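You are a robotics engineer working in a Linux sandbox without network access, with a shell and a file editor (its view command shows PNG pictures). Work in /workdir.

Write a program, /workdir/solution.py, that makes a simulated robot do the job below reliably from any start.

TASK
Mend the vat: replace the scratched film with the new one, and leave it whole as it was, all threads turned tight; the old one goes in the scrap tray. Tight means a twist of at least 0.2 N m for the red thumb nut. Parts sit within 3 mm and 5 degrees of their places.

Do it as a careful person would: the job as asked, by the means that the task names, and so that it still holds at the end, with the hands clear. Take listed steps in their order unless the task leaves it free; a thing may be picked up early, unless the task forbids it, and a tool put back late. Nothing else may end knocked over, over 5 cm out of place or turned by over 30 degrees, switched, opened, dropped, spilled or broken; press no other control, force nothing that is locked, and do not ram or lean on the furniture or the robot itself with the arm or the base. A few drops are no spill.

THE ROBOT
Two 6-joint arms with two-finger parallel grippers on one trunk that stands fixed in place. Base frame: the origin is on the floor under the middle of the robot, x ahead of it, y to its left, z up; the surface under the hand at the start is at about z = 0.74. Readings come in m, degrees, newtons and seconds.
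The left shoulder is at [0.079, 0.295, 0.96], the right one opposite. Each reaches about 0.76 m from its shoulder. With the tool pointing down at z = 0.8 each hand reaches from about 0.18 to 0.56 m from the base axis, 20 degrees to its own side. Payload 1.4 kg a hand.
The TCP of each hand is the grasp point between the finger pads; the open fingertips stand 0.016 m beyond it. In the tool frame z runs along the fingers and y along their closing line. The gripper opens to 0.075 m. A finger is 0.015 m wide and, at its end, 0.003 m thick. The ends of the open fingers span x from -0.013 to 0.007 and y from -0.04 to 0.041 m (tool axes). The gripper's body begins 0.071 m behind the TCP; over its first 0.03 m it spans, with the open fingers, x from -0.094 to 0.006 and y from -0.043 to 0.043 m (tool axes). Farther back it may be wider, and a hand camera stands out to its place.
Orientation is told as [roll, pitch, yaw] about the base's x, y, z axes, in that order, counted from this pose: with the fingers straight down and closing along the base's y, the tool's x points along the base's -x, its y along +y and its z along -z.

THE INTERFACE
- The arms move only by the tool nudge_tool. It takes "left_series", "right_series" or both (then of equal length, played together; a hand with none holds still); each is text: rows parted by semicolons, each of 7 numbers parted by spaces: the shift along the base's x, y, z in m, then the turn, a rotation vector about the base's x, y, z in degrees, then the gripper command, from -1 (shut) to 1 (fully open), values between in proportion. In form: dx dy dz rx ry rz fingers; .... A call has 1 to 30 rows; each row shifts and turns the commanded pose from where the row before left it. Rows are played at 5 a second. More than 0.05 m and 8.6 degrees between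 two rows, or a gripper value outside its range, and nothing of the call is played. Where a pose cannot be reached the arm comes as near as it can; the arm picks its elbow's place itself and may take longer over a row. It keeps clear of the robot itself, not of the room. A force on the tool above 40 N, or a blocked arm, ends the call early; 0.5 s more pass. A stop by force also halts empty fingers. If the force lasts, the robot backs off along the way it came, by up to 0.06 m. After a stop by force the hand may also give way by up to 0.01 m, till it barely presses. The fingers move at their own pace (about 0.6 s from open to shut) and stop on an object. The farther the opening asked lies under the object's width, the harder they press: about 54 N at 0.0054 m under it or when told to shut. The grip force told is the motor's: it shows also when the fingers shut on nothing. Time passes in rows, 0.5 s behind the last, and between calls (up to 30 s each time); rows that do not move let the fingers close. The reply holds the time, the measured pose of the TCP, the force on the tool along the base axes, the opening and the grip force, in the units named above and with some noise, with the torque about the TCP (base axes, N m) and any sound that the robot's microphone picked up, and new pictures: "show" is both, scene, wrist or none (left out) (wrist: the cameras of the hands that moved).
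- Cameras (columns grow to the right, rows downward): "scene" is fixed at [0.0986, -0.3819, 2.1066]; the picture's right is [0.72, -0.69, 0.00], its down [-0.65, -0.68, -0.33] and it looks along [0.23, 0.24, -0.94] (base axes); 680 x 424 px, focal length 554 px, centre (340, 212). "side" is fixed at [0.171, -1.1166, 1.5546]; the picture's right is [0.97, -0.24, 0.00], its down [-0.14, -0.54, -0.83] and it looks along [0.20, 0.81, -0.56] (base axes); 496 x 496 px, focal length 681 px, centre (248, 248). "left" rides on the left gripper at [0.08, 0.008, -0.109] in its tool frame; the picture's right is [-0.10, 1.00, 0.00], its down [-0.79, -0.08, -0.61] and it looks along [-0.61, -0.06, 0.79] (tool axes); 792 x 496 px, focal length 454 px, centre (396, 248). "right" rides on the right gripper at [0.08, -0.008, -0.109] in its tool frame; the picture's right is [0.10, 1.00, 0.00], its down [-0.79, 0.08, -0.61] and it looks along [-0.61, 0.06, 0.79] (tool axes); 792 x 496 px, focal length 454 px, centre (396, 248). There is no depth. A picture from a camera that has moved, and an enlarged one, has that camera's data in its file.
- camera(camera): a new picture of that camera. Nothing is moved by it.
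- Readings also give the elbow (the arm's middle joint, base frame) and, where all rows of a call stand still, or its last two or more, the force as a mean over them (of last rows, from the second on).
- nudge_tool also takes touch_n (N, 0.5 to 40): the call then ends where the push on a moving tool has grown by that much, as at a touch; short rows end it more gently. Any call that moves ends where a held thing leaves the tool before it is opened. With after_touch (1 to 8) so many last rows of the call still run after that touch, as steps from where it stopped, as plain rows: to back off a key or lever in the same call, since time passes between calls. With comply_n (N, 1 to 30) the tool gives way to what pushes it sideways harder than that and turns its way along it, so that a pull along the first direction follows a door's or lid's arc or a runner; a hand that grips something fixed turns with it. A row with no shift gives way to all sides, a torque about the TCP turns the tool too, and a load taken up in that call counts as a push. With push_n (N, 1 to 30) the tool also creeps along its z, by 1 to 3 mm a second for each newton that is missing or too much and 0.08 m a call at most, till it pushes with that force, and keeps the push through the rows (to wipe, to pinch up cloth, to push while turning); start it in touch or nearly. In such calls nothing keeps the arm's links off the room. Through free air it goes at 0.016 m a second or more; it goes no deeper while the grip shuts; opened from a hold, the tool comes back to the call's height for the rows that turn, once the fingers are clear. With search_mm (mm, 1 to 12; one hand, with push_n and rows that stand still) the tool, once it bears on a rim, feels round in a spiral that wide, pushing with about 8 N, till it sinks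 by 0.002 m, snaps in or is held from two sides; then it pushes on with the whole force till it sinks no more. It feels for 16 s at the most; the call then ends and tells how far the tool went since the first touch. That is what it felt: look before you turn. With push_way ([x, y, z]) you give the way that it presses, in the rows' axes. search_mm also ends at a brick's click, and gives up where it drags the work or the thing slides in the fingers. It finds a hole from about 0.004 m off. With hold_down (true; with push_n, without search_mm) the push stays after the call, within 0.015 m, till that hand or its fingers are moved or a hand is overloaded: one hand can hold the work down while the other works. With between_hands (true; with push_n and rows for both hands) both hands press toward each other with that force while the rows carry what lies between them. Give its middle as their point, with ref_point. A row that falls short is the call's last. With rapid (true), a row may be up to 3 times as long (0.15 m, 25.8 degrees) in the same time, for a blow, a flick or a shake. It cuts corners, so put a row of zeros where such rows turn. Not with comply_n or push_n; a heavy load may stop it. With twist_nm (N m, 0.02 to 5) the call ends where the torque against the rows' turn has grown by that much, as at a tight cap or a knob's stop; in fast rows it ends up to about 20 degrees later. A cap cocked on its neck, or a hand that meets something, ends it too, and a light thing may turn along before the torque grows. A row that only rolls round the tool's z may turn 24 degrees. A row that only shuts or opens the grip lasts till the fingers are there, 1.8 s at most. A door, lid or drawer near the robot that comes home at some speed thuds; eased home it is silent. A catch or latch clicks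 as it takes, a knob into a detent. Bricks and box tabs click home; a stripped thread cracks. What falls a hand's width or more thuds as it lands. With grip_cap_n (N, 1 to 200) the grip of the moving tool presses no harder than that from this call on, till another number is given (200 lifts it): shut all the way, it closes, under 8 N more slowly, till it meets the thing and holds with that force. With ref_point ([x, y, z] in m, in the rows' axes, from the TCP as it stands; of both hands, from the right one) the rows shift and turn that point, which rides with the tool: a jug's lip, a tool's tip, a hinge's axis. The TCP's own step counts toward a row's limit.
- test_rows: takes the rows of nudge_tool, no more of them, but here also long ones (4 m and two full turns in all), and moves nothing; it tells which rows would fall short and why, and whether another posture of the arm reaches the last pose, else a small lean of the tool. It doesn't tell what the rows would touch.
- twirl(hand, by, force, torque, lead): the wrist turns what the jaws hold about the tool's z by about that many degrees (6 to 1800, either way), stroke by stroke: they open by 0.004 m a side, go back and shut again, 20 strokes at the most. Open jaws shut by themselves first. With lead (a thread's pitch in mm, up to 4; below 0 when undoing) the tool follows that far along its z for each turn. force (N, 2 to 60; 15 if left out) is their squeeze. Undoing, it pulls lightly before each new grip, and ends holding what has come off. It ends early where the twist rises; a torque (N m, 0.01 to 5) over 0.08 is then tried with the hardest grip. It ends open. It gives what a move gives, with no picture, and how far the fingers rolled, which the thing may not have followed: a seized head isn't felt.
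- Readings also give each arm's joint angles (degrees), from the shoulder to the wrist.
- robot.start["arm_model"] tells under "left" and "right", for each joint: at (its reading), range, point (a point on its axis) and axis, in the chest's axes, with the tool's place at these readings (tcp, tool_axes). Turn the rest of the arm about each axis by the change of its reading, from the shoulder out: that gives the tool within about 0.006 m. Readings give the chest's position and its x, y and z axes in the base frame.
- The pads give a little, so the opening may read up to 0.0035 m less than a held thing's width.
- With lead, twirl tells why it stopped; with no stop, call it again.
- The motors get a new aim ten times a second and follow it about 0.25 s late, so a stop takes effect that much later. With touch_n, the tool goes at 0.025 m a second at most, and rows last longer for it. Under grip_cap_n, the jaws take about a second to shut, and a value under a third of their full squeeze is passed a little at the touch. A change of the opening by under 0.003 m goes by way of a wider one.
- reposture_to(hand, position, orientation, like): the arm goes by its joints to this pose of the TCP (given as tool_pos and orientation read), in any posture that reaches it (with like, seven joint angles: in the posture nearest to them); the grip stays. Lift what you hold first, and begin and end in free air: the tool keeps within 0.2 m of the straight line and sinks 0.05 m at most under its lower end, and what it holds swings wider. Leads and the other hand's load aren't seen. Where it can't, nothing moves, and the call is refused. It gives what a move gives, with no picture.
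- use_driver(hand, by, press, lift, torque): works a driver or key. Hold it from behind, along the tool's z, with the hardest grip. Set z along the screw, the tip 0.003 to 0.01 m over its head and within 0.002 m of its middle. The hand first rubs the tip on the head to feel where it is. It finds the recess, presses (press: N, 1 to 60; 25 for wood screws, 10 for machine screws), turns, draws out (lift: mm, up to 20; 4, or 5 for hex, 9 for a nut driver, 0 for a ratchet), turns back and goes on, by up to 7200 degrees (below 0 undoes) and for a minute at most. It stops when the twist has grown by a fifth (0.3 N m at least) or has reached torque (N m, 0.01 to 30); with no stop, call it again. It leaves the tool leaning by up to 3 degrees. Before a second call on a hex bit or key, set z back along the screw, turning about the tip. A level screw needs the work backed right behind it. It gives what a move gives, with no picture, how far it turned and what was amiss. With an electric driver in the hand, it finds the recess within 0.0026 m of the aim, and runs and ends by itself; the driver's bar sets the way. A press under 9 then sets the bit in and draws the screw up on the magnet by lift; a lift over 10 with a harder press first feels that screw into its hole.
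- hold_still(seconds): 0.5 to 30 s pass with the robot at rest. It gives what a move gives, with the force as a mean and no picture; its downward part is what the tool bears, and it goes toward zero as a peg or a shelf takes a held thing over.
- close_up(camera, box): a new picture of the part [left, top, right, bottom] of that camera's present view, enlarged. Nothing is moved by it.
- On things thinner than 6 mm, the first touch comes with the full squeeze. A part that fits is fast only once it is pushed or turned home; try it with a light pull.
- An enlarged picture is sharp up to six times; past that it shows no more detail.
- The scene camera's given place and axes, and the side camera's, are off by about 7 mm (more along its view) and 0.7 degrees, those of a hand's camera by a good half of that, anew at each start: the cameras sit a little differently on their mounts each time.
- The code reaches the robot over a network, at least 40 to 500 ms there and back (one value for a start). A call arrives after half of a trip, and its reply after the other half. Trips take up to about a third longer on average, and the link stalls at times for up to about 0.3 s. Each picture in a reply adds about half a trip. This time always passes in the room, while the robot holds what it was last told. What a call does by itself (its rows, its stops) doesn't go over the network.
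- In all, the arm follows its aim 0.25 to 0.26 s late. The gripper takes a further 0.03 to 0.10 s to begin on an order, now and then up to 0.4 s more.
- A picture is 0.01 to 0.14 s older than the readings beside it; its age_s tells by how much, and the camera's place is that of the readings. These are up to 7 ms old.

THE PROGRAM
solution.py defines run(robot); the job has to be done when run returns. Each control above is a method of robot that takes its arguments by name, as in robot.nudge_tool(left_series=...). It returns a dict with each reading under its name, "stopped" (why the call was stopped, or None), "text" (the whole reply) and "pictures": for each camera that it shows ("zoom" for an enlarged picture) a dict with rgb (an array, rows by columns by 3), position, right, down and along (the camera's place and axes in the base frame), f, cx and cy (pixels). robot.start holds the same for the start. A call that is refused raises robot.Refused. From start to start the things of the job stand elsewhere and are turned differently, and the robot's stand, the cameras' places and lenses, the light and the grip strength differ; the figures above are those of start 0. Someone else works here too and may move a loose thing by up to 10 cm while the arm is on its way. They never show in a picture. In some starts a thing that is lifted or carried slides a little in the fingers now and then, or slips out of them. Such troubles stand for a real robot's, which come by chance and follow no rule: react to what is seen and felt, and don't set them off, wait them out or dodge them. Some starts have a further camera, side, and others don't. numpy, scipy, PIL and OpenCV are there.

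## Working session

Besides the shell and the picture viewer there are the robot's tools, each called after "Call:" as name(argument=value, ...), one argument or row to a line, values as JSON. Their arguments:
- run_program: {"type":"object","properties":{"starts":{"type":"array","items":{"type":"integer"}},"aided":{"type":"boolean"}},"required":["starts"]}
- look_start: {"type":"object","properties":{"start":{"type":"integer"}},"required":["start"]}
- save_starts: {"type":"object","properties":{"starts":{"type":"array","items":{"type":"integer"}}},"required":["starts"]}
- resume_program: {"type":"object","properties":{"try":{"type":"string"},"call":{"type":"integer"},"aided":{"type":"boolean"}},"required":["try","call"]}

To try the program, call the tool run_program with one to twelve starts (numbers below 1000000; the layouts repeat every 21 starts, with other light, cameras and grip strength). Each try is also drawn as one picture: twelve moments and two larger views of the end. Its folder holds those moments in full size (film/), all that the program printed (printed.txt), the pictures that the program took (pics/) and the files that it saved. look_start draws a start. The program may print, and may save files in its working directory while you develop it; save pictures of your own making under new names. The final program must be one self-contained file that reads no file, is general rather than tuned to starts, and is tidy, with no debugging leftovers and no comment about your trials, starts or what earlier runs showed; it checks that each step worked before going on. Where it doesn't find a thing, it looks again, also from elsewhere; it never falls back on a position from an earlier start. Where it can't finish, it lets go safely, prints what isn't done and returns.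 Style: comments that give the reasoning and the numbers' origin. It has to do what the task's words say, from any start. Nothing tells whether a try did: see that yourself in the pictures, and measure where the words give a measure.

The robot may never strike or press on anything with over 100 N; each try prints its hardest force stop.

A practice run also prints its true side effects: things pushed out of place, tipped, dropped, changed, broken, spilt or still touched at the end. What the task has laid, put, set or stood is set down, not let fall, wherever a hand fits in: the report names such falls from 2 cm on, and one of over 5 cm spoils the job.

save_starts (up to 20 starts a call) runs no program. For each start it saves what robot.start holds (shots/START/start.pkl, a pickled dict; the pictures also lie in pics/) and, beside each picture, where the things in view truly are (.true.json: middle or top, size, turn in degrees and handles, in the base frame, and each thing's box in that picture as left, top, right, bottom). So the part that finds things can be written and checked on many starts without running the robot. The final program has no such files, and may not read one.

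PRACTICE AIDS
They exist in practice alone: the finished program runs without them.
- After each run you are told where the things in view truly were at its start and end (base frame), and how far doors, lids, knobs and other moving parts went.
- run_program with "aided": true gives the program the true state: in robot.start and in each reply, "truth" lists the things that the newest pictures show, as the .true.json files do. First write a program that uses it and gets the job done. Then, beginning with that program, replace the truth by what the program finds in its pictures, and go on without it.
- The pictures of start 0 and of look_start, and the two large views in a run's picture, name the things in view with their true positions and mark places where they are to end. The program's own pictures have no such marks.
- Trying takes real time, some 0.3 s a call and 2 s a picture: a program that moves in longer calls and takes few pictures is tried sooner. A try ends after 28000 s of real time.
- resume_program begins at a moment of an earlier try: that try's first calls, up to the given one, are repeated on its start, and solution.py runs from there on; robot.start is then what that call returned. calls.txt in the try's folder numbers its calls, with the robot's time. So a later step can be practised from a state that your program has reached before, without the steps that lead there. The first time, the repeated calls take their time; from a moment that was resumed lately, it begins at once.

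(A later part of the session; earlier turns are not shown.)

```bash
cd /workdir; cat src/a_*.py src/b_*.py src/c_*.py
```

```text
import contextlib
import functools
import itertools

import cv2
import numpy as np
from scipy.spatial.transform import Rotation

# ----------------------------------------------------------------------------
# Poses are 4 x 4 matrices; lengths are metres, named angles degrees.
# ----------------------------------------------------------------------------

MM = 0.001
DEG = np.pi / 180
norm = np.linalg.norm


def pose(axes=None, at=(0, 0, 0)):
    matrix = np.eye(4)
    if axes is not None:
        matrix[:3, :3] = axes
    matrix[:3, 3] = at
    return matrix


def shift(x=0.0, y=0.0, z=0.0):
    return pose(at=(x, y, z))


def turn(x=0.0, y=0.0, z=0.0):
    return stepped(np.array([0, 0, 0, x, y, z]) * DEG)


def stepped(step):
    """The pose made by a shift and a rotation vector (six numbers)."""
    return pose(cv2.Rodrigues(np.asarray(step[3:], float))[0], step[:3])


def rotation_vector(axes):
    return cv2.Rodrigues(np.ascontiguousarray(axes[:3, :3]))[0].ravel()


def as_step(matrix):
    return np.r_[matrix[:3, 3], rotation_vector(matrix)]


def inverse(matrix):
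    return pose(matrix[:3, :3].T, -matrix[:3, :3].T @ matrix[:3, 3])


def difference(goal, start):
    """Shift and rotation vector from one pose to another, in base axes."""
    return np.r_[goal[:3, 3] - start[:3, 3], rotation_vector(goal[:3, :3] @ start[:3, :3].T)]


def advanced(start, step):
    """The counterpart of difference()."""
    return pose(stepped(step)[:3, :3] @ start[:3, :3], start[:3, 3] + step[:3])


def apply(matrix, points):
    return np.asarray(points, float) @ matrix[:3, :3].T + matrix[:3, 3]


def from_axes(x_axis, y_axis, z_axis, at):
    return pose(Rotation.from_matrix(np.c_[x_axis, y_axis, z_axis]).as_matrix(), at)


def yaw_of(matrix):
    return np.arctan2(matrix[1, 0], matrix[0, 0]) / DEG


def tilt_of(matrix):
    return np.arccos(np.clip(matrix[2, 2], -1, 1)) / DEG


def lying(x, y, yaw=0.0, z=None):
    """A level pose, on the table unless a height is given."""
    return shift(x, y, TABLE if z is None else z) @ turn(z=yaw)


def levelled(matrix, z=None):
    return lying(matrix[0, 3], matrix[1, 3], yaw_of(matrix), z)


def raised(matrix, z):
    """A pose moved straight up to a height, unless it is higher already."""
    return shift(z=max(0.0, z - matrix[2, 3])) @ matrix


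def apart(first, second):
    """The level distance between two poses."""
    return norm(first[:2, 3] - second[:2, 3])


def line(start, goal, stride, swing=7.0):
    """Poses from one to another, at most a stride and a swing (degrees) apart."""
    step = difference(goal, start)
    count = int(np.ceil(max(norm(step[:3]) / stride, norm(step[3:]) / (swing * DEG), 1e-6)))
    return [advanced(start, step * (number + 1) / count) for number in range(count)]


def lines(start, goals, stride, swing=7.0):
    return [place for ends in zip([start, *goals], goals) for place in line(*ends, stride, swing)]


def wrapped(angle, period=360.0):
    return (angle + period / 2) % period - period / 2


def ramp(value, low, high):
    return np.clip((value - low) / (high - low), 0, 1)


# ----------------------------------------------------------------------------
# Shapes. Sizes are measured in enlarged pictures. A part's origin is the middle
# of its underside, its x runs through both holes.
# ----------------------------------------------------------------------------

TABLE = 0.74
HALF_LENGTH, HALF_WIDTH, BAR = 84.8 * MM, 59.8 * MM, 11.6 * MM
TAB_END, TAB_HALF = 117.8 * MM, 13.7 * MM
STUD_X, STUD_RADIUS, STUD_TOP, HOLE_RADIUS = 102 * MM, 3 * MM, 67 * MM, 4 * MM
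PLATE, WALL, WALL_TAB, WALL_BAR, BEVEL = 10 * MM, 28 * MM, 8 * MM, 9.7 * MM, 2 * MM
NUT_RADIUS, NUT_HEIGHT = 13.3 * MM, 15 * MM
TRAY_HALF, TRAY_HEIGHT, TRAY_FLOOR = (140 * MM, 85 * MM), 25 * MM, 4 * MM
TIP = 15 * MM  # the fingertips stand this far beyond the TCP

# How a surface looks. The sides of steel mirror the table, so they count as PLAIN
# like the wood; nothing is concluded from edges that border on UNSURE.
PLAIN, DARK, BLUE, RED, STEEL, UNSURE = range(6)


def rectangle(half_x, half_y):
    return np.array([(half_x, half_y), (-half_x, half_y), (-half_x, -half_y), (half_x, -half_y)])


def circle(radius, x=0.0, corners=20):
    angle = np.arange(corners) * 2 * np.pi / corners
    return np.c_[x + radius * np.cos(angle), radius * np.sin(angle)]


def at_height(outline, *heights):
    return np.vstack([np.c_[outline, np.full(len(outline), z)] for z in heights])


def box_corners(low, high):
    return np.array(list(itertools.product(*zip(low, high))))


class Shape:
    """What is needed to draw a thing and to find its edges in a picture."""

    def __init__(self, height, width=0.0):
        self.height = height
        self.width = width             # where the fingers take it
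        self.solids = []               # (corners of a convex piece, look), in drawing order
        self.boxes = []                # (low, high): where the thing hides its own edges
        self.rounds = []               # (x, radius, bottom, top) of upright cylinders
        self.edges = np.zeros((0, 6))  # points along the edges, with their directions

    def add_line(self, corners, closed=False, spacing=2.5 * MM):
        corners = np.asarray(corners, float)
        ends = np.roll(corners, -1, 0) if closed else corners[1:]
        for start, end in zip(corners, ends):
            self.edges = np.vstack([self.edges, edge_points(start, end, spacing)])

    def add_cylinder(self, x, radius, bottom, top, look):
        self.solids.append((at_height(circle(radius, x), bottom, top), look))
        self.rounds.append((x, radius, bottom, top))
        self.add_line(at_height(circle(radius, x), top), closed=True)

    @property
    def half(self):
        return self.edges[:, :2].max(0)

    def seen_edges(self, eye):
        """The edge points that the thing itself leaves in sight of an eye."""
        points = [self.edges]
        for x, radius, bottom, top in self.rounds:
            bearing = np.arctan2(eye[1], eye[0] - x)
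            spread = np.arccos(min(1.0, radius / np.hypot(eye[0] - x, eye[1])))
            for angle in (bearing - spread, bearing + spread):
                side = [(x + radius * np.cos(angle), radius * np.sin(angle))]
                points.append(edge_points(*at_height(side, bottom, top), 1.5 * MM))
        points = np.vstack(points)
        if not self.boxes:
            return points
        low, high = np.array(self.boxes).transpose(1, 0, 2)
        ray = (eye - points[:, :3] + 1e-9)[:, None]
        first = (low + 0.2 * MM - points[:, None, :3]) / ray
        second = (high - 0.2 * MM - points[:, None, :3]) / ray
        enters, leaves = np.minimum(first, second).max(2), np.maximum(first, second).min(2)
        return points[~(leaves > np.maximum(enters, 0)).any(1)]


def edge_points(start, end, spacing):
    length = norm(end - start)
    count = max(1, int(length / spacing))
    share = (np.arange(count)[:, None] + 0.5) / count
    return np.c_[start + share * (end - start), np.tile((end - start) / length, (count, 1))]


def frame_shape(height, tab, bar, side, top, bevel=0.0, sheet=False):
    """A rectangular frame with a holed tab at either end."""
    shape = Shape(height, bar)
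    a, b = HALF_LENGTH, HALF_WIDTH
    quarter = np.array([(TAB_END, TAB_HALF), (a, TAB_HALF), (a, b)])
    half = np.vstack([quarter, quarter[::-1] * (-1, 1)])
    shape.add_line(at_height(np.vstack([half, -half]), height), closed=True)
    shape.add_line(at_height(rectangle(a, b), 0), closed=True)
    for widened, z in sorted({(0.0, 0.0), (0.0, height - bevel), (bevel, height)}):
        shape.add_line(at_height(rectangle(a - bar + widened, b - bar + widened), z), closed=True)
    if sheet:
        shape.solids.append((at_height(rectangle(a, b), 0), PLAIN))
    tops = []
    for sign in (1, -1):
        mirror = np.array([sign, sign, 1])
        ear = np.array([(a, TAB_HALF), (TAB_END, TAB_HALF), (TAB_END, -TAB_HALF), (a, -TAB_HALF)])
        shape.add_line(at_height(ear * sign, height - tab))
        for corner, bottom in (((a, b), 0), ((a, -b), 0), (ear[1], height - tab), (ear[2], height - tab)):
            shape.add_line(at_height([corner], bottom, height) * mirror)
        for low, high, inset in (((-a, b - bar, 0), (a, b, height), (0, bevel, 0)),
                                 ((a - bar, -b, 0), (a, b, height), (bevel, 0, 0)),
                                 ((a - MM, -TAB_HALF, height - tab), (TAB_END, TAB_HALF, height), (0, 0, 0))):
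            narrow = box_corners(np.add(low, inset), high) * mirror
            wide = box_corners(low, np.subtract(high, (0, 0, sum(inset)))) * mirror
            shape.solids.append((np.vstack([narrow, wide]), side))
            shape.boxes += [(corners.min(0), corners.max(0)) for corners in (narrow, wide)]
            tops.append((narrow[1::2], top))
        hole = at_height(circle(HOLE_RADIUS, sign * STUD_X), height)
        tops.append((hole, side))
        shape.add_line(hole, closed=True)
    shape.solids += tops
    return shape


def nut_shape():
    shape = Shape(NUT_HEIGHT, 2 * NUT_RADIUS)
    shape.add_cylinder(0, NUT_RADIUS, 0, NUT_HEIGHT, RED)
    shape.add_line(at_height(circle(NUT_RADIUS), 0), closed=True)
    bore = at_height(circle(STUD_RADIUS), NUT_HEIGHT)
    shape.add_line(bore, closed=True)
    core = 0.7 * NUT_RADIUS
    shape.boxes.append(((-core, -core, 0), (core, core, NUT_HEIGHT)))
    return shape


@functools.cache
def studs_shape(covered):
    """What stands out of the two studs above a stack of this height."""
    shape = Shape(STUD_TOP)
    for sign in (1, -1):
        shape.add_cylinder(sign * STUD_X, STUD_RADIUS, covered, STUD_TOP, UNSURE)
    return shape


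def tray_shape():
    shape = Shape(TRAY_HEIGHT)
    rim = at_height(rectangle(*TRAY_HALF), TRAY_HEIGHT)
    foot = at_height(rectangle(*np.subtract(TRAY_HALF, 3 * MM)), 2 * MM)
    shape.solids.append((np.vstack([rim, foot]), RED))
    shape.add_line(rim, closed=True)
    return shape


# A finger's cross sections in the tool frame, from the tip back, in mm:
# z, x of the edge that faces the camera, x of the sloping edge, inner face, outer face.
FINGER = np.array([(15, 6.3, -4.5, 0, 2.6), (1, 6.5, -17.1, 0, 5.1), (-12.1, 6.6, -29, 0.8, 7.5),
                   (-49.9, 6.6, -63.3, 3.2, 23.4), (-59, 6.6, -70, 3.2, 23.7)]) * MM


def hand_shape(opening):
    """The fingers and the gripper's body, in the tool frame."""
    shape = Shape(0)
    for sign in (1, -1):
        cuts = np.array([[(x, sign * (opening / 2 + y), z) for x in (front, back) for y in (inner, outer)]
                         for z, front, back, inner, outer in FINGER])
        shape.solids += [(np.vstack(pair), DARK) for pair in zip(cuts, cuts[1:])]
        shape.add_line(cuts[:-1, 1], spacing=MM)
        shape.add_line(cuts[:-1, 2], spacing=MM)
        shape.add_line(cuts[0, [1, 0, 2]], spacing=0.4 * MM)
    reach = opening / 2 + 0.026
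    shape.solids.append((box_corners((-0.094, -reach, -0.1), (0.008, reach, -0.058)), UNSURE))
    shape.solids.append((box_corners((-0.094, -0.046, -0.1), (0.008, 0.046, -0.068)), UNSURE))
    return shape


def hand_touches(points, opening):
    """Whether any of these points (tool frame) lies in the fingers or near the body or camera."""
    x, y, z = points[:, 0], abs(points[:, 1]), points[:, 2]
    front, back, inner, outer = (np.interp(-z, -FINGER[:, 0], FINGER[:, column]) for column in (1, 2, 3, 4))
    gap = 2 * MM
    fingers = ((-0.06 < z) & (z < TIP) & (back - gap < x) & (x < front + gap)
               & (inner - gap < y - opening / 2) & (y - opening / 2 < outer + gap))
    body = (z < -0.053) & (-0.1 < x) & (x < 0.012) & (y < 0.05)
    camera = (z < -0.088) & (0 < x) & (x < 0.108) & (y < 0.038)
    return bool((fingers | body | camera).any())


SHAPES = {
    "base": frame_shape(PLATE, PLATE, BAR, DARK, DARK),
    "old film": frame_shape(PLATE, PLATE, BAR, PLAIN, STEEL, sheet=True),  # worn milky
    "new film": frame_shape(PLATE, PLATE, BAR, PLAIN, STEEL),
    "ring": frame_shape(PLATE, PLATE, BAR, BLUE, BLUE),
    "wall": frame_shape(WALL, WALL_TAB, WALL_BAR, DARK, DARK, BEVEL),
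    "left nut": nut_shape(),
    "right nut": nut_shape(),
    "tray": tray_shape(),
}
NUTS = ("left nut", "right nut")

# Where each part sits on the base, whose x points to the robot's right.
SEATS = {
    "base": shift(),
    "old film": shift(z=PLATE),
    "new film": shift(z=PLATE),
    "ring": shift(z=2 * PLATE),
    "wall": shift(z=3 * PLATE),
    "left nut": shift(-STUD_X, 0, 3 * PLATE + WALL),
    "right nut": shift(STUD_X, 0, 3 * PLATE + WALL),
}


# ----------------------------------------------------------------------------
# Vision. A scene is a list of (shape, pose) from the bottom up, which is the order
# in which things cover each other for a camera above them.
# ----------------------------------------------------------------------------

class Camera:
    """A pinhole camera whose pose has the picture's right, down and view as its axes."""

    def __init__(self, place, focal, centre, size):
        self.place, self.focal, self.centre, self.size = place, focal, np.asarray(centre, float), size

    def pixels(self, points):
        local = apply(inverse(self.place), points)
        return local[..., :2] / np.maximum(local[..., 2:], MM) * self.focal + self.centre

    def on_level(self, pixels, z):
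        """Where the rays through these pixels meet the level z."""
        flat = (np.asarray(pixels, float) - self.centre) / self.focal
        rays = np.concatenate([flat, np.ones_like(flat[..., :1])], -1) @ self.place[:3, :3].T
        return self.place[:3, 3] + rays * (z - self.place[2, 3]) / rays[..., 2:]

    def draw(self, scene, scale=1):
        """A picture of the scene in which a pixel holds 8 * (number in the scene) + look."""
        canvas = np.zeros((self.size[1] * scale, self.size[0] * scale), np.uint8)
        to_camera, near = inverse(self.place), 10 * MM
        for number, (shape, place) in enumerate(scene, 1):
            for corners, look in shape.solids:
                local = apply(to_camera @ place, corners)
                front, behind = local[local[:, 2] > near], local[local[:, 2] <= near]
                if not len(front):
                    continue
                cuts = [a + (b - a) * (near - a[2]) / (b[2] - a[2]) for a in front for b in behind]
                local = np.vstack([front, *cuts])
                outline = (local[:, :2] / local[:, 2:] * self.focal + self.centre + 0.5) * scale - 0.5
                hull = cv2.convexHull(np.round(outline * 8).astype(np.int32))
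                cv2.fillConvexPoly(canvas, hull, 8 * number + look, shift=3)
        return canvas

    def from_above(self, middle, half, grain):
        """The camera turned to look straight down on a square round a point."""
        eye = self.place[:3, 3]
        side = int(2 * half / grain) | 1
        centre = side // 2 + np.array([eye[0] - middle[0], middle[1] - eye[1]]) / grain
        return Camera(pose(np.diag([1.0, -1.0, -1.0]), eye), (eye[2] - middle[2]) / grain, centre, (side, side))


class Picture(Camera):
    """A picture, with how much each pixel resembles each look."""

    WOOD = np.array([5.07, 4.91, 4.58], np.float32)  # log(colour + 8) of the table in neutral light

    def __init__(self, data):
        height, width = data["rgb"].shape[:2]
        place = from_axes(data["right"], data["down"], data["along"], data["position"])
        super().__init__(place, float(data["f"]), (data["cx"] - 0.5, data["cy"] - 0.5), (width, height))
        self.colour = cv2.GaussianBlur(np.asarray(data["rgb"], np.float32), (0, 0), 0.7)
        logs = np.log(self.colour + 8)
        # The table serves as a grey card against the camera's brightness and colour cast.
        sparse = logs[::4, ::4].reshape(-1, 3)
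        red, green, blue = sparse.T
        wood = (blue - red < -0.33) & (abs(red - green - 0.2) < 0.14) & (green > 4.35)
        if wood.mean() > 0.03:
            logs += self.WOOD - np.median(sparse[wood], 0)
        red, green, blue = np.moveaxis(logs, 2, 0)
        is_blue = ramp(blue - red, 0.1, 0.5)
        is_red = ramp(red - green, 0.35, 0.7)
        is_dark = ramp(self.WOOD[0] - red, 0.1, 0.9) * (1 - is_blue)
        is_steel = (ramp(blue - red, -0.42, -0.15) * ramp(blue - self.WOOD[2], -0.4, 0)
                    + ramp(blue - self.WOOD[2], -0.1, 0.7)) / 2 * (1 - is_blue)
        self.looks = np.dstack([is_dark, is_blue, is_red, is_steel])
        self.wood = ((abs(blue - red + 0.55) < 0.22) & (abs(red - green - 0.18) < 0.11)
                     & (red > self.WOOD[0] - 0.55))

    def covers(self, pixels, border=2):
        return ((pixels >= border) & (pixels <= np.subtract(self.size, 1 + border))).all(-1)


def sample(image, pixels, how=cv2.INTER_LINEAR):
    grid = pixels.astype(np.float32).reshape(len(pixels), -1, 2)
    values = cv2.remap(image, grid, None, how, borderMode=cv2.BORDER_REPLICATE)
    return values.reshape(pixels.shape[:-1] + image.shape[2:])


class Fit:
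    """A pose found in a picture. Support is the share of the expected edges that are
    there; spread is the covariance of a step in the thing's own axes."""

    def __init__(self, place, support=0.0, count=0, spread=None):
        self.place, self.support, self.count = place, support, count
        self.spread = np.eye(6) if spread is None else spread

    @property
    def merit(self):
        return self.support * self.count / (self.count + 30)


def moved(scene, group, place):
    """The scene with a group of its things moved as one, the first of them to a pose."""
    motion = place @ inverse(scene[group[0]][1])
    return [(shape, motion @ old if index in group else old) for index, (shape, old) in enumerate(scene)]


def expected_edges(picture, scene, group):
    """Edge points of the group that should show: places, pixels, normals, looks on both sides."""
    labels = picture.draw(scene, 2)
    found = []
    for index in group:
        shape, place = scene[index]
        edges = shape.seen_edges(apply(inverse(place), picture.place[:3, 3]))
        points = apply(place, edges[:, :3])
        pixels = picture.pixels(points)
        along = picture.pixels(apply(place, edges[:, :3] + 0.1 * MM * edges[:, 3:])) - pixels
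        normals = along[:, ::-1] * (-1, 1) / (norm(along, axis=1, keepdims=True) + 1e-9)
        beside = pixels[:, None] + np.array([-2.2, -1.0, 1.0, 2.2])[:, None] * normals[:, None]
        owners, looks = np.divmod(sample(labels, beside * 2 + 0.5, cv2.INTER_NEAREST), 8)
        # A border belongs to the upper of the two things that meet there.
        usable = ((owners[:, 1:3].max(1) == index + 1) & (looks != UNSURE).all(1) & picture.covers(pixels, 4)
                  & (looks[:, 0] == looks[:, 1]) & (looks[:, 2] == looks[:, 3]) & looks.any(1))
        found.append((points[usable], pixels[usable], normals[usable], looks[usable, 1:3]))
    above = labels // 8 > max(group) + 1
    return [np.concatenate(column) for column in zip(*found)] + [above.astype(np.uint8)]


def edge_candidates(picture, pixels, normals, looks, covered, reach):
    """Along each normal: the offsets of colour steps, and how well each suits the two looks."""
    offsets = np.arange(-reach - 2, reach + 2.1, 0.5)
    across = pixels[:, None] + offsets[:, None] * normals[:, None]
    band = across[:, :, None] + np.array([-1.5, 0, 1.5])[:, None] * (normals[:, ::-1] * (1, -1))[:, None, None]
    colour = sample(picture.colour, band).mean(2)
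    change = colour[:, 2:] - colour[:, :-2]
    slope = norm(change, axis=2)
    before, here, after = slope[:, 2:-4], slope[:, 3:-3], slope[:, 4:-2]
    hidden = sample(covered, across * 2 + 0.5, cv2.INTER_NEAREST) > 0
    peaks = (here > before) & (here >= after) & picture.covers(across[:, 4:-4]) & ~hidden[:, 8:] & ~hidden[:, :-8]
    exact = offsets[4:-4] + peaks * 0.25 * (before - after) / np.minimum(before - 2 * here + after, -1e-6)
    sharp = ramp(norm(change / (colour[:, 1:-1] + 25), axis=2)[:, 3:-3], 0.025, 0.11)
    wanted = np.eye(5)[looks[:, 1], 1:] - np.eye(5)[looks[:, 0], 1:]
    likeness = (sample(picture.looks, band).mean(2) * wanted[:, None]).sum(2)
    suits = ramp(likeness[:, 8:] - likeness[:, :-8], 0.05, 0.35)
    suits[looks[:, 0] == looks[:, 1]] = 0.5 if reach <= 2 else 0.0  # creases tell little: only close by
    return exact, peaks * sharp * suits


def refine(picture, scene, group, slack, reaches=(12, 7, 4, 2, 2), start=None):
    """Move a group of things till their edges lie on the picture's. Slack is how far
    (m and radians, in the first thing's axes) they may be from where the scene has them."""
    prior = scene[group[0]][1]
    place = prior if start is None else start
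    stiffness = np.diag(np.asarray(slack) ** -2.0)
    for reach in reaches:
        points, pixels, normals, looks, covered = expected_edges(picture, moved(scene, group, place), group)
        telling = looks[:, 0] != looks[:, 1]
        if telling.sum() < 8:
            return Fit(place)
        offsets, strength = edge_candidates(picture, pixels, normals, looks, covered, reach)
        own = apply(inverse(place), points)
        rows = np.arange(len(own))
        for width in np.maximum(reach * np.array([0.7, 0.6, 0.5, 0.4]), 0.8):
            in_camera = inverse(picture.place) @ place
            local = apply(in_camera, own)
            gone = ((picture.pixels(apply(place, own)) - pixels) * normals).sum(1)
            weights = strength * np.exp(-0.5 * ((offsets - gone[:, None]) / width) ** 2)
            best = weights.argmax(1)
            misses, weights = offsets[rows, best] - gone, weights[rows, best]
            pull = np.c_[normals, -(normals * local[:, :2]).sum(1) / local[:, 2]] * picture.focal / local[:, 2:]
            pull = pull @ in_camera[:3, :3]
            slopes = np.c_[pull, np.cross(own, pull)]
            weighted = slopes.T * weights / (2 * width) ** 2
            spread = np.linalg.inv(weighted @ slopes + stiffness)
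            place = place @ stepped(spread @ (weighted @ misses + stiffness @ as_step(inverse(place) @ prior)))
    return Fit(place, weights[telling].mean(), telling.sum(), spread)


def search(picture, scene, group, distance, turns, keep=3):
    """Likely poses of a group within some distance and turns of where the scene has it.
    The picture is redrawn as seen from above, where a shift on the table is a plain shift."""
    grain = 2 * MM
    place = scene[group[0]][1]
    things = [scene[index] for index in group]
    corners = np.vstack([apply(at, solid) for shape, at in things for solid, _ in shape.solids])
    middle = np.r_[place[:2, 3], corners[:, 2].mean()]
    size = norm(corners - middle, axis=1).max() + np.ptp(corners[:, 2])
    plan = picture.from_above(middle, size + distance, grain)
    grid = np.dstack(np.meshgrid(*map(np.arange, plan.size)))
    pixels = picture.pixels(plan.on_level(grid, middle[2]))
    covered = cv2.dilate(picture.draw(scene[max(group) + 1:]), np.ones((7, 7)))
    clear = (picture.covers(pixels) & (sample(covered, pixels, cv2.INTER_NEAREST) == 0)).astype(np.float32)
    looks = sample(picture.looks, pixels) * clear[..., None]
    around = cv2.GaussianBlur(looks, (0, 0), 6) / (cv2.GaussianBlur(clear, (0, 0), 6)[..., None] + 1e-3)
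    contrast = (looks - around) * clear[..., None]
    stencil = picture.from_above(middle, size, grain)
    found = []
    for angle in turns:
        turned = advanced(place, np.array([0, 0, 0, 0, 0, angle * DEG]))
        drawn = stencil.draw(moved(things, range(len(things)), turned)) % 8
        scores = cv2.matchTemplate(contrast, np.eye(8, dtype=np.float32)[drawn, 1:5], cv2.TM_CCORR)
        for _ in range(2):
            _, score, _, (column, row) = cv2.minMaxLoc(scores)
            cv2.circle(scores, (column, row), 6, float(scores.min()), -1)
            half = len(scores) // 2
            found.append((score, shift((column - half) * grain, (half - row) * grain) @ turned))
    return [candidate for _, candidate in sorted(found, key=lambda item: -item[0])[:keep]]


def slack_of(across, up, tilt, yaw):
    """Slack for refine(), from mm and degrees."""
    return np.array([across * MM, across * MM, up * MM, tilt * DEG, tilt * DEG, yaw * DEG])


def find(picture, scene, group, slack, distance, turns=(0,), keep=3):
    fits = [refine(picture, moved(scene, group, place), group, slack)
            for place in search(picture, scene, group, distance, turns, keep)]
    return max(fits, key=lambda fit: fit.merit)
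```

```bash
cd /workdir; cat src/d_*.py src/e_*.py
```

```text
# ----------------------------------------------------------------------------
# The arms. The readings come from the motors, and the real hand lies some degrees
# off them, so each arm has a model of its own errors, fitted to pictures.
# ----------------------------------------------------------------------------

class Trouble(Exception):
    """A step did not work out."""


DOWN = pose(np.diag([-1.0, 1.0, -1.0]))  # the tool with its fingers straight down
JOINTS = [0, 1, 3, 4, 5, 6]              # the third of the seven told joints never moves
WRIST = shift(-0.0445, 0, -0.166)        # where the last two axes cross, in the tool frame
OPEN = 75 * MM
TRAVEL_HEIGHT = TABLE + 0.115            # the fingertips pass 25 mm over the whole vat

# A moving joint trails its aim by this much, held back by its friction.
FRICTION_LAG = np.array([0.18, 0.45, 0.4, 0.25, 0.25, 0.25]) * DEG

# Plans keep this far from the joints' ends, which leaves room for corrections by sight.
SPARE = np.array([4, 4, 10, 3, 3, 4]) * DEG

# An arm's errors, their usual values and their scatter: six joint offsets, six sags per
# metre of lever, a step of the arm's foot, and a shift of the fingers on the wrist.
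OFFSETS, SAGS, FOOT, FINGERS = slice(0, 6), slice(6, 12), slice(12, 18), slice(18, 21)
USUAL_ERRORS = np.r_[np.zeros(6), np.array([0, -1.1, 1.6, -8.8, -4, 0]) * DEG, np.zeros(9)]
ERROR_SCATTER = np.r_[np.array([0.01, 1, 1.5, 3, 3, 3, 0.01, 0.5, 1, 2, 3, 0.01]) * DEG,
                      slack_of(20, 4, 0.5, 1.2), np.array([1, 0.5, 1]) * MM]


def tool_at(point, yaw, lean=0.0):
    """The tool with its fingertips at a point, leaning so that they point along the yaw."""
    return shift(*point) @ turn(z=yaw) @ turn(y=-lean) @ DOWN @ shift(z=-TIP)


class Linkage:
    """The geometry of one arm."""

    def __init__(self, start, side):
        model = start["arm_model"][side]
        chest = from_axes(*start["chest axes"], start["chest position"])
        self.rest = np.array(model["at"])[JOINTS] * DEG
        self.limits = np.array(model["range"])[JOINTS].T * DEG + np.array([[3], [-3]]) * DEG
        self.limits[0, 2] = 25 * DEG  # a straighter elbow makes small moves coarse
        self.points = apply(chest, np.array(model["point"])[JOINTS])
        self.axes = np.array(model["axis"])[JOINTS] @ chest[:3, :3].T
        self.axes /= norm(self.axes, axis=1, keepdims=True)
        self.tool = chest @ from_axes(*model["tool_axes"], model["tcp"])
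        self.foot = self.points[0]
        self.errors, self.measured = USUAL_ERRORS.copy(), False

    def as_read(self, angles):
        """The tool's pose as the robot reckons it, and its change with each joint."""
        turned, moved_by = np.eye(3), np.zeros(3)
        axes, points = np.empty((6, 3)), np.empty((6, 3))
        for joint, (axis, point) in enumerate(zip(self.axes, self.points)):
            axes[joint], points[joint] = turned @ axis, turned @ point + moved_by
            turned = turned @ cv2.Rodrigues(axis * (angles[joint] - self.rest[joint]))[0]
            moved_by = points[joint] - turned @ point
        tool = pose(turned, moved_by) @ self.tool
        return tool, np.vstack([np.cross(axes, tool[:3, 3] - points).T, axes.T])

    def actual(self, angles, errors=None):
        """The tool's true pose at these readings, and its change with each joint."""
        errors = self.errors if errors is None else errors
        tool, rates = self.as_read(angles)
        weight = tool[:3, :3] @ (-0.0445, 0, -0.13)  # the gripper's middle, on the roll axis
        levers = rates[2] + rates[3] * weight[1] - rates[4] * weight[0]
        tool, rates = self.as_read(angles + errors[OFFSETS] + errors[SAGS] * levers)
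        return stepped(errors[FOOT]) @ tool @ shift(*errors[FINGERS]), rates

    def fit_errors(self, views, place, slack):
        """Fit the errors to views (joint angles, pose in the tool frame) of a thing that stands
        within some slack of a pose. Gives the mean misfit, in units of a view's usual scatter."""
        count = len(USUAL_ERRORS)

        def misfits(values):
            errors, truly = USUAL_ERRORS + values[:count] * ERROR_SCATTER, place @ stepped(values[count:] * slack)
            misses = [difference(self.actual(angles, errors)[0] @ seen, truly) for angles, seen in views]
            return np.r_[values, (misses / slack_of(0.6, 0.25, 0.1, 0.15)).ravel()]

        values = np.zeros(count + 6)
        for _ in range(4):
            here = misfits(values)
            slopes = np.array([misfits(values + step) - here for step in 0.2 * np.eye(len(values))]).T / 0.2
            values -= np.linalg.lstsq(slopes, here, rcond=None)[0]
        self.errors, self.measured = USUAL_ERRORS + values[:count] * ERROR_SCATTER, True
        return norm(misfits(values)) / np.sqrt(6 * len(views))

    def solve(self, goal, angles, model=None):
        """The joint angles that bring the tool to a pose, or None."""
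        scale = np.repeat([1, 0.2], 3)
        for _ in range(25):
            tool, rates = (model or self.actual)(angles)
            miss, rates = difference(goal, tool) * scale, rates * scale[:, None]
            if norm(miss) < 0.02 * MM:
                return angles
            step = np.linalg.solve(rates.T @ rates + 1e-5 * np.eye(6), rates.T @ miss)
            angles = angles + step * min(1, 0.4 / abs(step).max())
            if model is None:
                angles = np.clip(angles, *self.limits)
        return None

    def postures(self, path, angles, spare=0.0):
        """The joint angles along a path, or None where they come within spare of a limit."""
        found = []
        for goal in path:
            angles = self.solve(goal, angles)
            if angles is None or (angles - spare < self.limits[0]).any() or (angles + spare > self.limits[1]).any():
                return None
            found.append(angles)
        return found

    def reaches(self, *path):
        return self.postures(path, self.rest, SPARE) is not None

    def bearing(self, place):
        return np.arctan2(place[1, 3] - self.foot[1], place[0, 3] - self.foot[0]) / DEG

    def distance(self, place):
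        return norm(place[:2, 3] - self.foot[:2])


class Arm(Linkage):
    """One arm, moved by true poses of its tool."""

    def __init__(self, robot, side):
        super().__init__(robot.start, side)
        self.robot, self.side = robot, side
        self.outward = 1 if side == "left" else -1
        self.angles = self.rest
        self.note(robot.start)
        self.grip = OPEN         # the opening asked for
        self.aim = self.tool     # the robot's commanded pose, which the rows shift
        self.wanted = self.rest  # the joint angles that the last row stood for
        self.trim = np.zeros(6)  # what the joints need on top to bear a load
        self.held = None         # the name of the thing that is being carried
        self.load = None         # its pose in the tool frame
        self.mount = self.measure_mount(Picture(robot.start["pictures"][side]))

    def measure_mount(self, picture):
        """The camera's pose on the hand, from where it sees the open fingers."""
        told = inverse(self.tool) @ picture.place
        fit = refine(picture, [(hand_shape(OPEN), self.tool)], [0], slack_of(6, 6, 0.4, 0.4), (40, 25, 15, 8, 4, 2, 2))
        log('mount', self.side, round(fit.support, 2), as_step(inverse(fit.place) @ self.tool) * U6)
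        return inverse(fit.place) @ picture.place if fit.count else told

    def note(self, reply):
        side = self.side
        axes = Rotation.from_euler("xyz", reply[side + "_orientation"], degrees=True).as_matrix()
        told = np.array(reply[side + "_joint angles"])[JOINTS] * DEG
        # The pose is told more finely than the joint angles are.
        finer = self.solve(pose(axes, reply[side + "_tool_pos"]) @ DOWN, told, self.as_read)
        self.angles = told if finer is None else finer
        self.opening = reply[side + "_opening"]
        self.twist = reply[side + "_ft_torque"][2]
        return reply

    @property
    def place(self):
        return self.actual(self.angles)[0]

    @property
    def goal(self):
        return self.actual(self.wanted)[0]

    def look(self):
        self.note(self.robot.hold_still(seconds=0.5))
        picture = Picture(self.robot.camera(camera=self.side)["pictures"][self.side])
        picture.place = self.place @ self.mount
        return picture

    def rows(self, aims, grips):
        steps = [difference(*pair) for pair in zip(aims, [self.aim, *aims])]
        fingers = [1 if grip >= OPEN else grip / 0.038 - 1 for grip in grips]  # 38 mm to a unit
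        return [" ".join(f"{value:.6f}" for value in (*step[:3], *step[3:] / DEG, finger))
                for step, finger in zip(steps, fingers)]

    def send(self, postures, grips=None, **options):
        """Play joint postures, one to a row. Tells whether they ran without a stop on twist."""
        aims, openings = [self.aim], []
        longest = np.array([0.049, 8.5]) * (3 if options.get("rapid") else 1)
        for posture, self.grip in zip(postures, grips or [self.grip] * len(postures)):
            part = line(aims[-1], self.as_read(posture + self.trim)[0], *longest)
            aims, openings = aims + part, openings + [self.grip] * len(part)
        rows, self.aim = self.rows(aims[1:], openings), aims[-1]
        for first in range(0, len(rows), 30):
            series = {self.side + "_series": ";".join(rows[first:first + 30])}
            reply = self.note(self.robot.nudge_tool(**series, **options))
            why = reply["stopped"] or next((key for key in reply if "out of reach" in key), None)
            if why:
                self.aim, self.wanted, self.trim = self.as_read(self.angles)[0], self.angles, np.zeros(6)
                if not reply["stopped"]:
                    self.anchor()
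                if "torque grew" not in why:
                    raise Trouble(why)
                return False
        return True

    def anchor(self):
        """Give the commanded pose outright, since over many rows it drifts from their sum."""
        orientation = Rotation.from_matrix((self.aim @ DOWN)[:3, :3]).as_euler("xyz", degrees=True)
        with contextlib.suppress(self.robot.Refused):
            self.note(self.robot.reposture_to(
                hand=self.side, position=self.aim[:3, 3].tolist(), orientation=orientation.tolist(),
                like=np.insert(self.angles / DEG, 2, 0).tolist()))

    def follow(self, path, grips=None, **options):
        """Go along poses, one to a row, each joint led by as much as it will trail."""
        postures = self.postures(path, self.wanted, -1e-6)
        if postures is None:
            raise Trouble(f"the {self.side} arm cannot reach {path[-1][:3, 3].round(3)}")
        motion = np.diff([self.wanted, *postures], axis=0)
        led = list(postures + FRICTION_LAG * np.clip(motion / (0.1 * DEG), -1, 1))
        self.wanted = postures[-1]
        return self.send(led + [led[-1], self.wanted], grips and grips + grips[-1:] * 2, **options)

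    def move(self, *goals, stride=0.03):
        self.follow(lines(self.goal, goals, stride))

    def route(self, goal, swing):
        """The way to a pose over everything on the table: up, across by the joints, and down."""
        ends = [raised(place, TRAVEL_HEIGHT) for place in (self.goal, goal)]
        first, last = self.solve(ends[0], self.wanted), self.solve(ends[1], self.rest)
        if first is None or last is None:
            raise Trouble(f"the {self.side} arm has no way to {goal[:3, 3].round(3)}")
        count = int(abs(last - first).max() / (swing * DEG)) + 2
        return [raised(self.actual(angles)[0], TRAVEL_HEIGHT) for angles in np.linspace(first, last, count)] + [goal]

    def travel(self, goal, opening):
        """Take the empty hand to a pose. Its opening changes only once it is clear of things."""
        up, *onward = self.route(goal, 6)
        rise, rest = line(self.goal, up, 0.02), lines(up, onward, 0.045, 8)
        self.follow(rise + rest, [self.grip] * len(rise) + [opening] * len(rest))

    def withdraw(self):
        """Go aside, out of the scene camera's view of the work and of the other arm's way."""
        aside = tool_at((0.26, 0.5 * self.outward, 0.955), 45 * self.outward)
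        if apart(self.goal, aside) > 0.05:
            self.travel(aside, OPEN)
            self.anchor()

    def can_follow(self, path):
        """Whether the arm gets along a path without meeting the robot itself."""
        postures = self.postures(path, self.wanted)
        if postures is None:
            return False
        rows = self.rows([self.as_read(angles)[0] for angles in postures], [self.grip] * len(path))
        reply = self.robot.test_rows(**{self.side + "_series": ";".join(rows)})
        return self.side + " hand would fall short" not in reply

    def settle(self, goal, within):
        """Move in free air, then lean on the joints till the readings agree with the goal.
        They stick and slip by up to a millimetre, so this takes a few tries."""
        self.move(goal, stride=0.012)
        urge = np.zeros(6)
        for attempt in range(10):
            miss = difference(goal, self.place) * (1, 1, 0.6, 0.03, 0.03, 0.1)
            if norm(miss) < within * (1 + attempt / 8) or norm(miss) > 0.008:
                break
            # What goes beyond the friction is the load's pull, and stays for later moves.
            urge = urge + self.wanted - self.angles
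            lasting = urge - np.clip(urge, -FRICTION_LAG, FRICTION_LAG)
            self.trim, urge = np.clip(self.trim + lasting, -1.5 * DEG, 1.5 * DEG), urge - lasting
            self.send([self.wanted + urge])
        log('   settle', attempt, difference(self.place, goal) * U6, 'trim', self.trim / DEG)
        if norm(miss) > 3 * MM:
            raise Trouble(f"something is in the way of the {self.side} hand")

    def set_grip(self, opening, **options):
        self.grip = opening
        self.send([self.wanted] * 3, **options)


# ----------------------------------------------------------------------------
# The bench: where the things are, where there is room, and how a thing can be moved.
# ----------------------------------------------------------------------------

CELL = 4 * MM
GRID = np.stack(np.meshgrid(np.arange(0.05, 0.95, CELL), np.arange(-0.65, 0.65, CELL), TABLE), -1)[:, :, 0]
CLEARANCE = 14 * MM  # a carried thing passes this far over the others; the arm sags by a few mm
PLAY = 14 * MM       # open fingers are this much wider than what they take

# A nut is taken 3.5 mm over its underside, so that the fingers clear the tab as they turn.
# The lean gives some 45 mm more reach.
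NUT_GRIP = tool_at((0, 0, 3.5 * MM), 0, 12)


def tab_grip(arm):
    """How an arm holds the vat still: by the wall's tab, leaning well away from the other hand."""
    return turn(z=90 - 90 * arm.outward) @ tool_at((-107 * MM, 0, WALL - 9.5 * MM), 0, 35)


def bar_grips(name):
    """The ways to pinch a frame's bar, each with its drawback. The middle of a long bar is nearest
    to the frame's weight; a short bar is taken beside the stud, leaning away from it."""
    shape = SHAPES[name]
    depth = 15 * MM if name == "wall" else 6.5 * MM
    for side, flip in itertools.product((1, -1), (1, -1)):
        for lean in (0, 15, 30):
            z = shape.height - depth + 4 * MM * np.sin(lean * DEG)
            yield lean / 20, tool_at((0, side * (HALF_WIDTH - shape.width / 2), z), 90 - 90 * flip, lean)
        for lean, beside in ((25, 30 * MM), (37, 35 * MM)):
            z = shape.height - depth + 4 * MM * np.sin(lean * DEG)
            yield 3 + lean / 20, tool_at((side * (HALF_LENGTH - shape.width / 2), -flip * beside, z), 90 * flip, lean)


def turns_of(name, most, step=10):
    """The turns worth trying for a thing: a nut is the same all round."""
    return [0] if name in NUTS else list(range(-most, most + 1, step))


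def cells(points):
    return (np.asarray(points)[..., :2] - GRID[0, 0, :2]) / CELL


def footprint(name):
    """Points that cover a thing's outline and inside, in its own frame."""
    x, y = np.meshgrid(*(np.linspace(-half, half, int(half / (7 * MM)) * 2 + 1) for half in SHAPES[name].half))
    solid = (abs(x) < HALF_LENGTH + 5 * MM) | (abs(y) < TAB_HALF + 3 * MM)
    return np.c_[x[solid], y[solid], np.zeros(solid.sum())]


class Bench:
    """What is known of the things on the table."""

    def __init__(self, arms):
        self.arms = arms
        self.places = {}
        self.stack = ["base", "old film", "ring", "wall", *NUTS]  # what is on the studs
        self.table = self.clutter = None                          # masks on the GRID

    def company(self, name):
        """The things that move as one with this."""
        return self.stack if name in self.stack else [name]

    def note(self, name, place):
        if name in self.stack:
            self.places.update({part: place @ inverse(SEATS[name]) @ SEATS[part] for part in self.stack})
        else:
            self.places[name] = place

    @contextlib.contextmanager
    def supposing(self, name, place):
        before = dict(self.places)
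        self.note(name, place)
        try:
            yield
        finally:
            self.places = before

    @contextlib.contextmanager
    def apart_from_stack(self, *names):
        before, self.stack = self.stack, [part for part in self.stack if part not in names]
        try:
            yield
        finally:
            self.stack = before

    def seat(self, name):
        return self.places["base"] @ SEATS[name]

    def things(self, without=()):
        """Names, shapes and poses from the bottom up, with the bare ends of the studs."""
        found = [(0 if name == "tray" else place[2, 3], name, SHAPES[name], place)
                 for name, place in self.places.items() if name not in without]
        if "base" in self.places and "base" not in without:
            base = self.places["base"]
            covered = sum(SHAPES[part].height for part in self.stack if part not in NUTS)
            found.append((base[2, 3] + covered - 8 * MM, "studs", studs_shape(covered), base))
        return [thing[1:] for thing in sorted(found, key=lambda thing: thing[0])]

    def scene(self, names):
        """All things and both hands as a scene, and the group of the named things in it."""
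        things = self.things()
        hands = [(hand_shape(arm.opening), arm.place) for arm in self.arms]
        return [thing[1:] for thing in things] + hands, [i for i, thing in enumerate(things) if thing[0] in names]

    def points(self, without=()):
        return np.vstack([apply(place, shape.edges[:, :3]) for _, shape, place in self.things(without)])

    def chart(self, pictures):
        """Map the table top and the clutter on it from scene pictures with the arms at different places."""
        wood, known, marked = (np.zeros(GRID.shape[:2], bool) for _ in range(3))
        for picture in pictures:
            pixels = picture.pixels(GRID)
            wood |= (sample(picture.wood.astype(np.uint8), pixels) > 0) & picture.covers(pixels)
            known |= sample(picture.draw([thing[1:] for thing in self.things()]), pixels) > 0
            marked |= sample(picture.looks, pixels)[..., :3].max(2) > 0.6
        _, patches, sizes, _ = cv2.connectedComponentsWithStats(
            cv2.morphologyEx((wood | known).astype(np.uint8), cv2.MORPH_OPEN, np.ones((11, 11))))
        largest = cv2.findNonZero((patches == 1 + sizes[1:, cv2.CC_STAT_AREA].argmax()).astype(np.uint8))
        self.table = cv2.fillConvexPoly(np.zeros(wood.shape, np.uint8), cv2.convexHull(largest), 1)
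        strange = cv2.erode(self.table & ~known, np.ones((7, 7))) & ~wood
        count, patches = cv2.connectedComponents(cv2.morphologyEx(strange, cv2.MORPH_OPEN, np.ones((3, 3))))
        # A patch with nothing dark or coloured in it is only glare on the wood.
        real = [patch for patch in range(1, count) if marked[patches == patch].mean() > 0.02]
        self.clutter = np.isin(patches, real).astype(np.uint8)

    def room(self, name, places):
        """How far a thing at each of these poses would be from all others and from the table's edge."""
        free = self.table & ~self.clutter
        for _, shape, place in self.things(self.company(name)):
            outline = np.round(cells(apply(place, shape.edges[:, :3]))).astype(np.int32)
            cv2.fillConvexPoly(free, cv2.convexHull(outline), 0)
        distance = cv2.distanceTransform(free, cv2.DIST_L2, 5) * CELL
        own = footprint(name)
        return np.array([sample(distance, cells(apply(place, own))).min() for place in places])

    def free_spots(self, name, yaws, drawback):
        """Poses on the bare table for a thing, the best first; elbow room counts in their favour."""
        spots = [lying(x, y, yaw) for x in np.arange(0.24, 0.66, 0.015) for y in np.arange(-0.48, 0.52, 0.015)
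                 for yaw in yaws]
        ranked = [(drawback(spot) + 4 * max(0, 0.045 - room), spot)
                  for spot, room in zip(spots, self.room(name, spots)) if room > 0.014]
        return [spot for _, spot in sorted(ranked, key=lambda item: item[0])]

    def way(self, name, start, target):
        """The poses over a start and a target between which a thing passes over all in its way."""
        points, top = self.points(self.company(name)), TABLE
        for place in [start, *line(start, target, 0.03, 15)]:
            under = (abs(apply(inverse(levelled(place)), points)[:, :2]) < SHAPES[name].half + 0.02).all(1)
            top = points[under, 2].max(initial=top)
        if name in self.stack:
            # Without a nut nothing holds the stack together, so then it is slid.
            top = top + SEATS[name][2, 3] + 6 * MM if set(NUTS) <= set(self.stack) else 0
        droop = SHAPES[name].half[0] * np.sin(tilt_of(start) * DEG)
        return [raised(start, top + CLEARANCE + droop), raised(target, top + CLEARANCE)]

    def allows(self, arm, path, name, opening, points):
        """Whether an arm reaches these tool poses, clear of the things, the clutter and the robot."""
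        corners = box_corners((-0.094, -0.04, -0.1), (0.1, 0.04, -0.1))
        for place in path:
            if (sample(self.clutter, cells(apply(place, corners))).any()
                    or hand_touches(apply(inverse(place), points), opening)):
                return False
        return arm.reaches(raised(path[0], TRAVEL_HEIGHT), *path, raised(path[-1], TRAVEL_HEIGHT))

    def plan(self, name, targets, arms=None):
        """The best arm, grip and target for taking a frame to one of these poses, or None."""
        start, options = self.places[name], []
        for number, target in enumerate(targets):
            for arm, (drawback, grip) in itertools.product(arms or self.arms, bar_grips(name)):
                ends = [start @ grip, target @ grip]
                stretch = max(arm.distance(end @ WRIST) for end in ends)
                roll = max(abs(wrapped(yaw_of(end @ DOWN) - arm.bearing(end @ WRIST))) for end in ends)
                if stretch < 0.58 and roll < 125:
                    options.append((drawback + 3 * stretch + roll / 200 + number / 10, arm, grip, number))
        points, ways = self.points(self.company(name)), {}
        for _, arm, grip, number in sorted(options, key=lambda option: option[0]):
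            target = targets[number]
            if number not in ways:
                up, over = self.way(name, start, target)
                ways[number] = [start, up, *line(up, over, 0.15, 40), target]
            path = [place @ grip for place in ways[number]]
            if (self.allows(arm, path, name, SHAPES[name].width + PLAY, points)
                    and arm.can_follow(arm.route(shift(-6 * MM) @ path[0], 40) + path)):
                return arm, grip, target
        return None

    def tray_spots(self):
        """Poses for the old film in the tray, which is 30 mm larger each way."""
        tray = levelled(self.places["tray"], TABLE + TRAY_FLOOR)
        return [tray, tray @ turn(z=180)]
```

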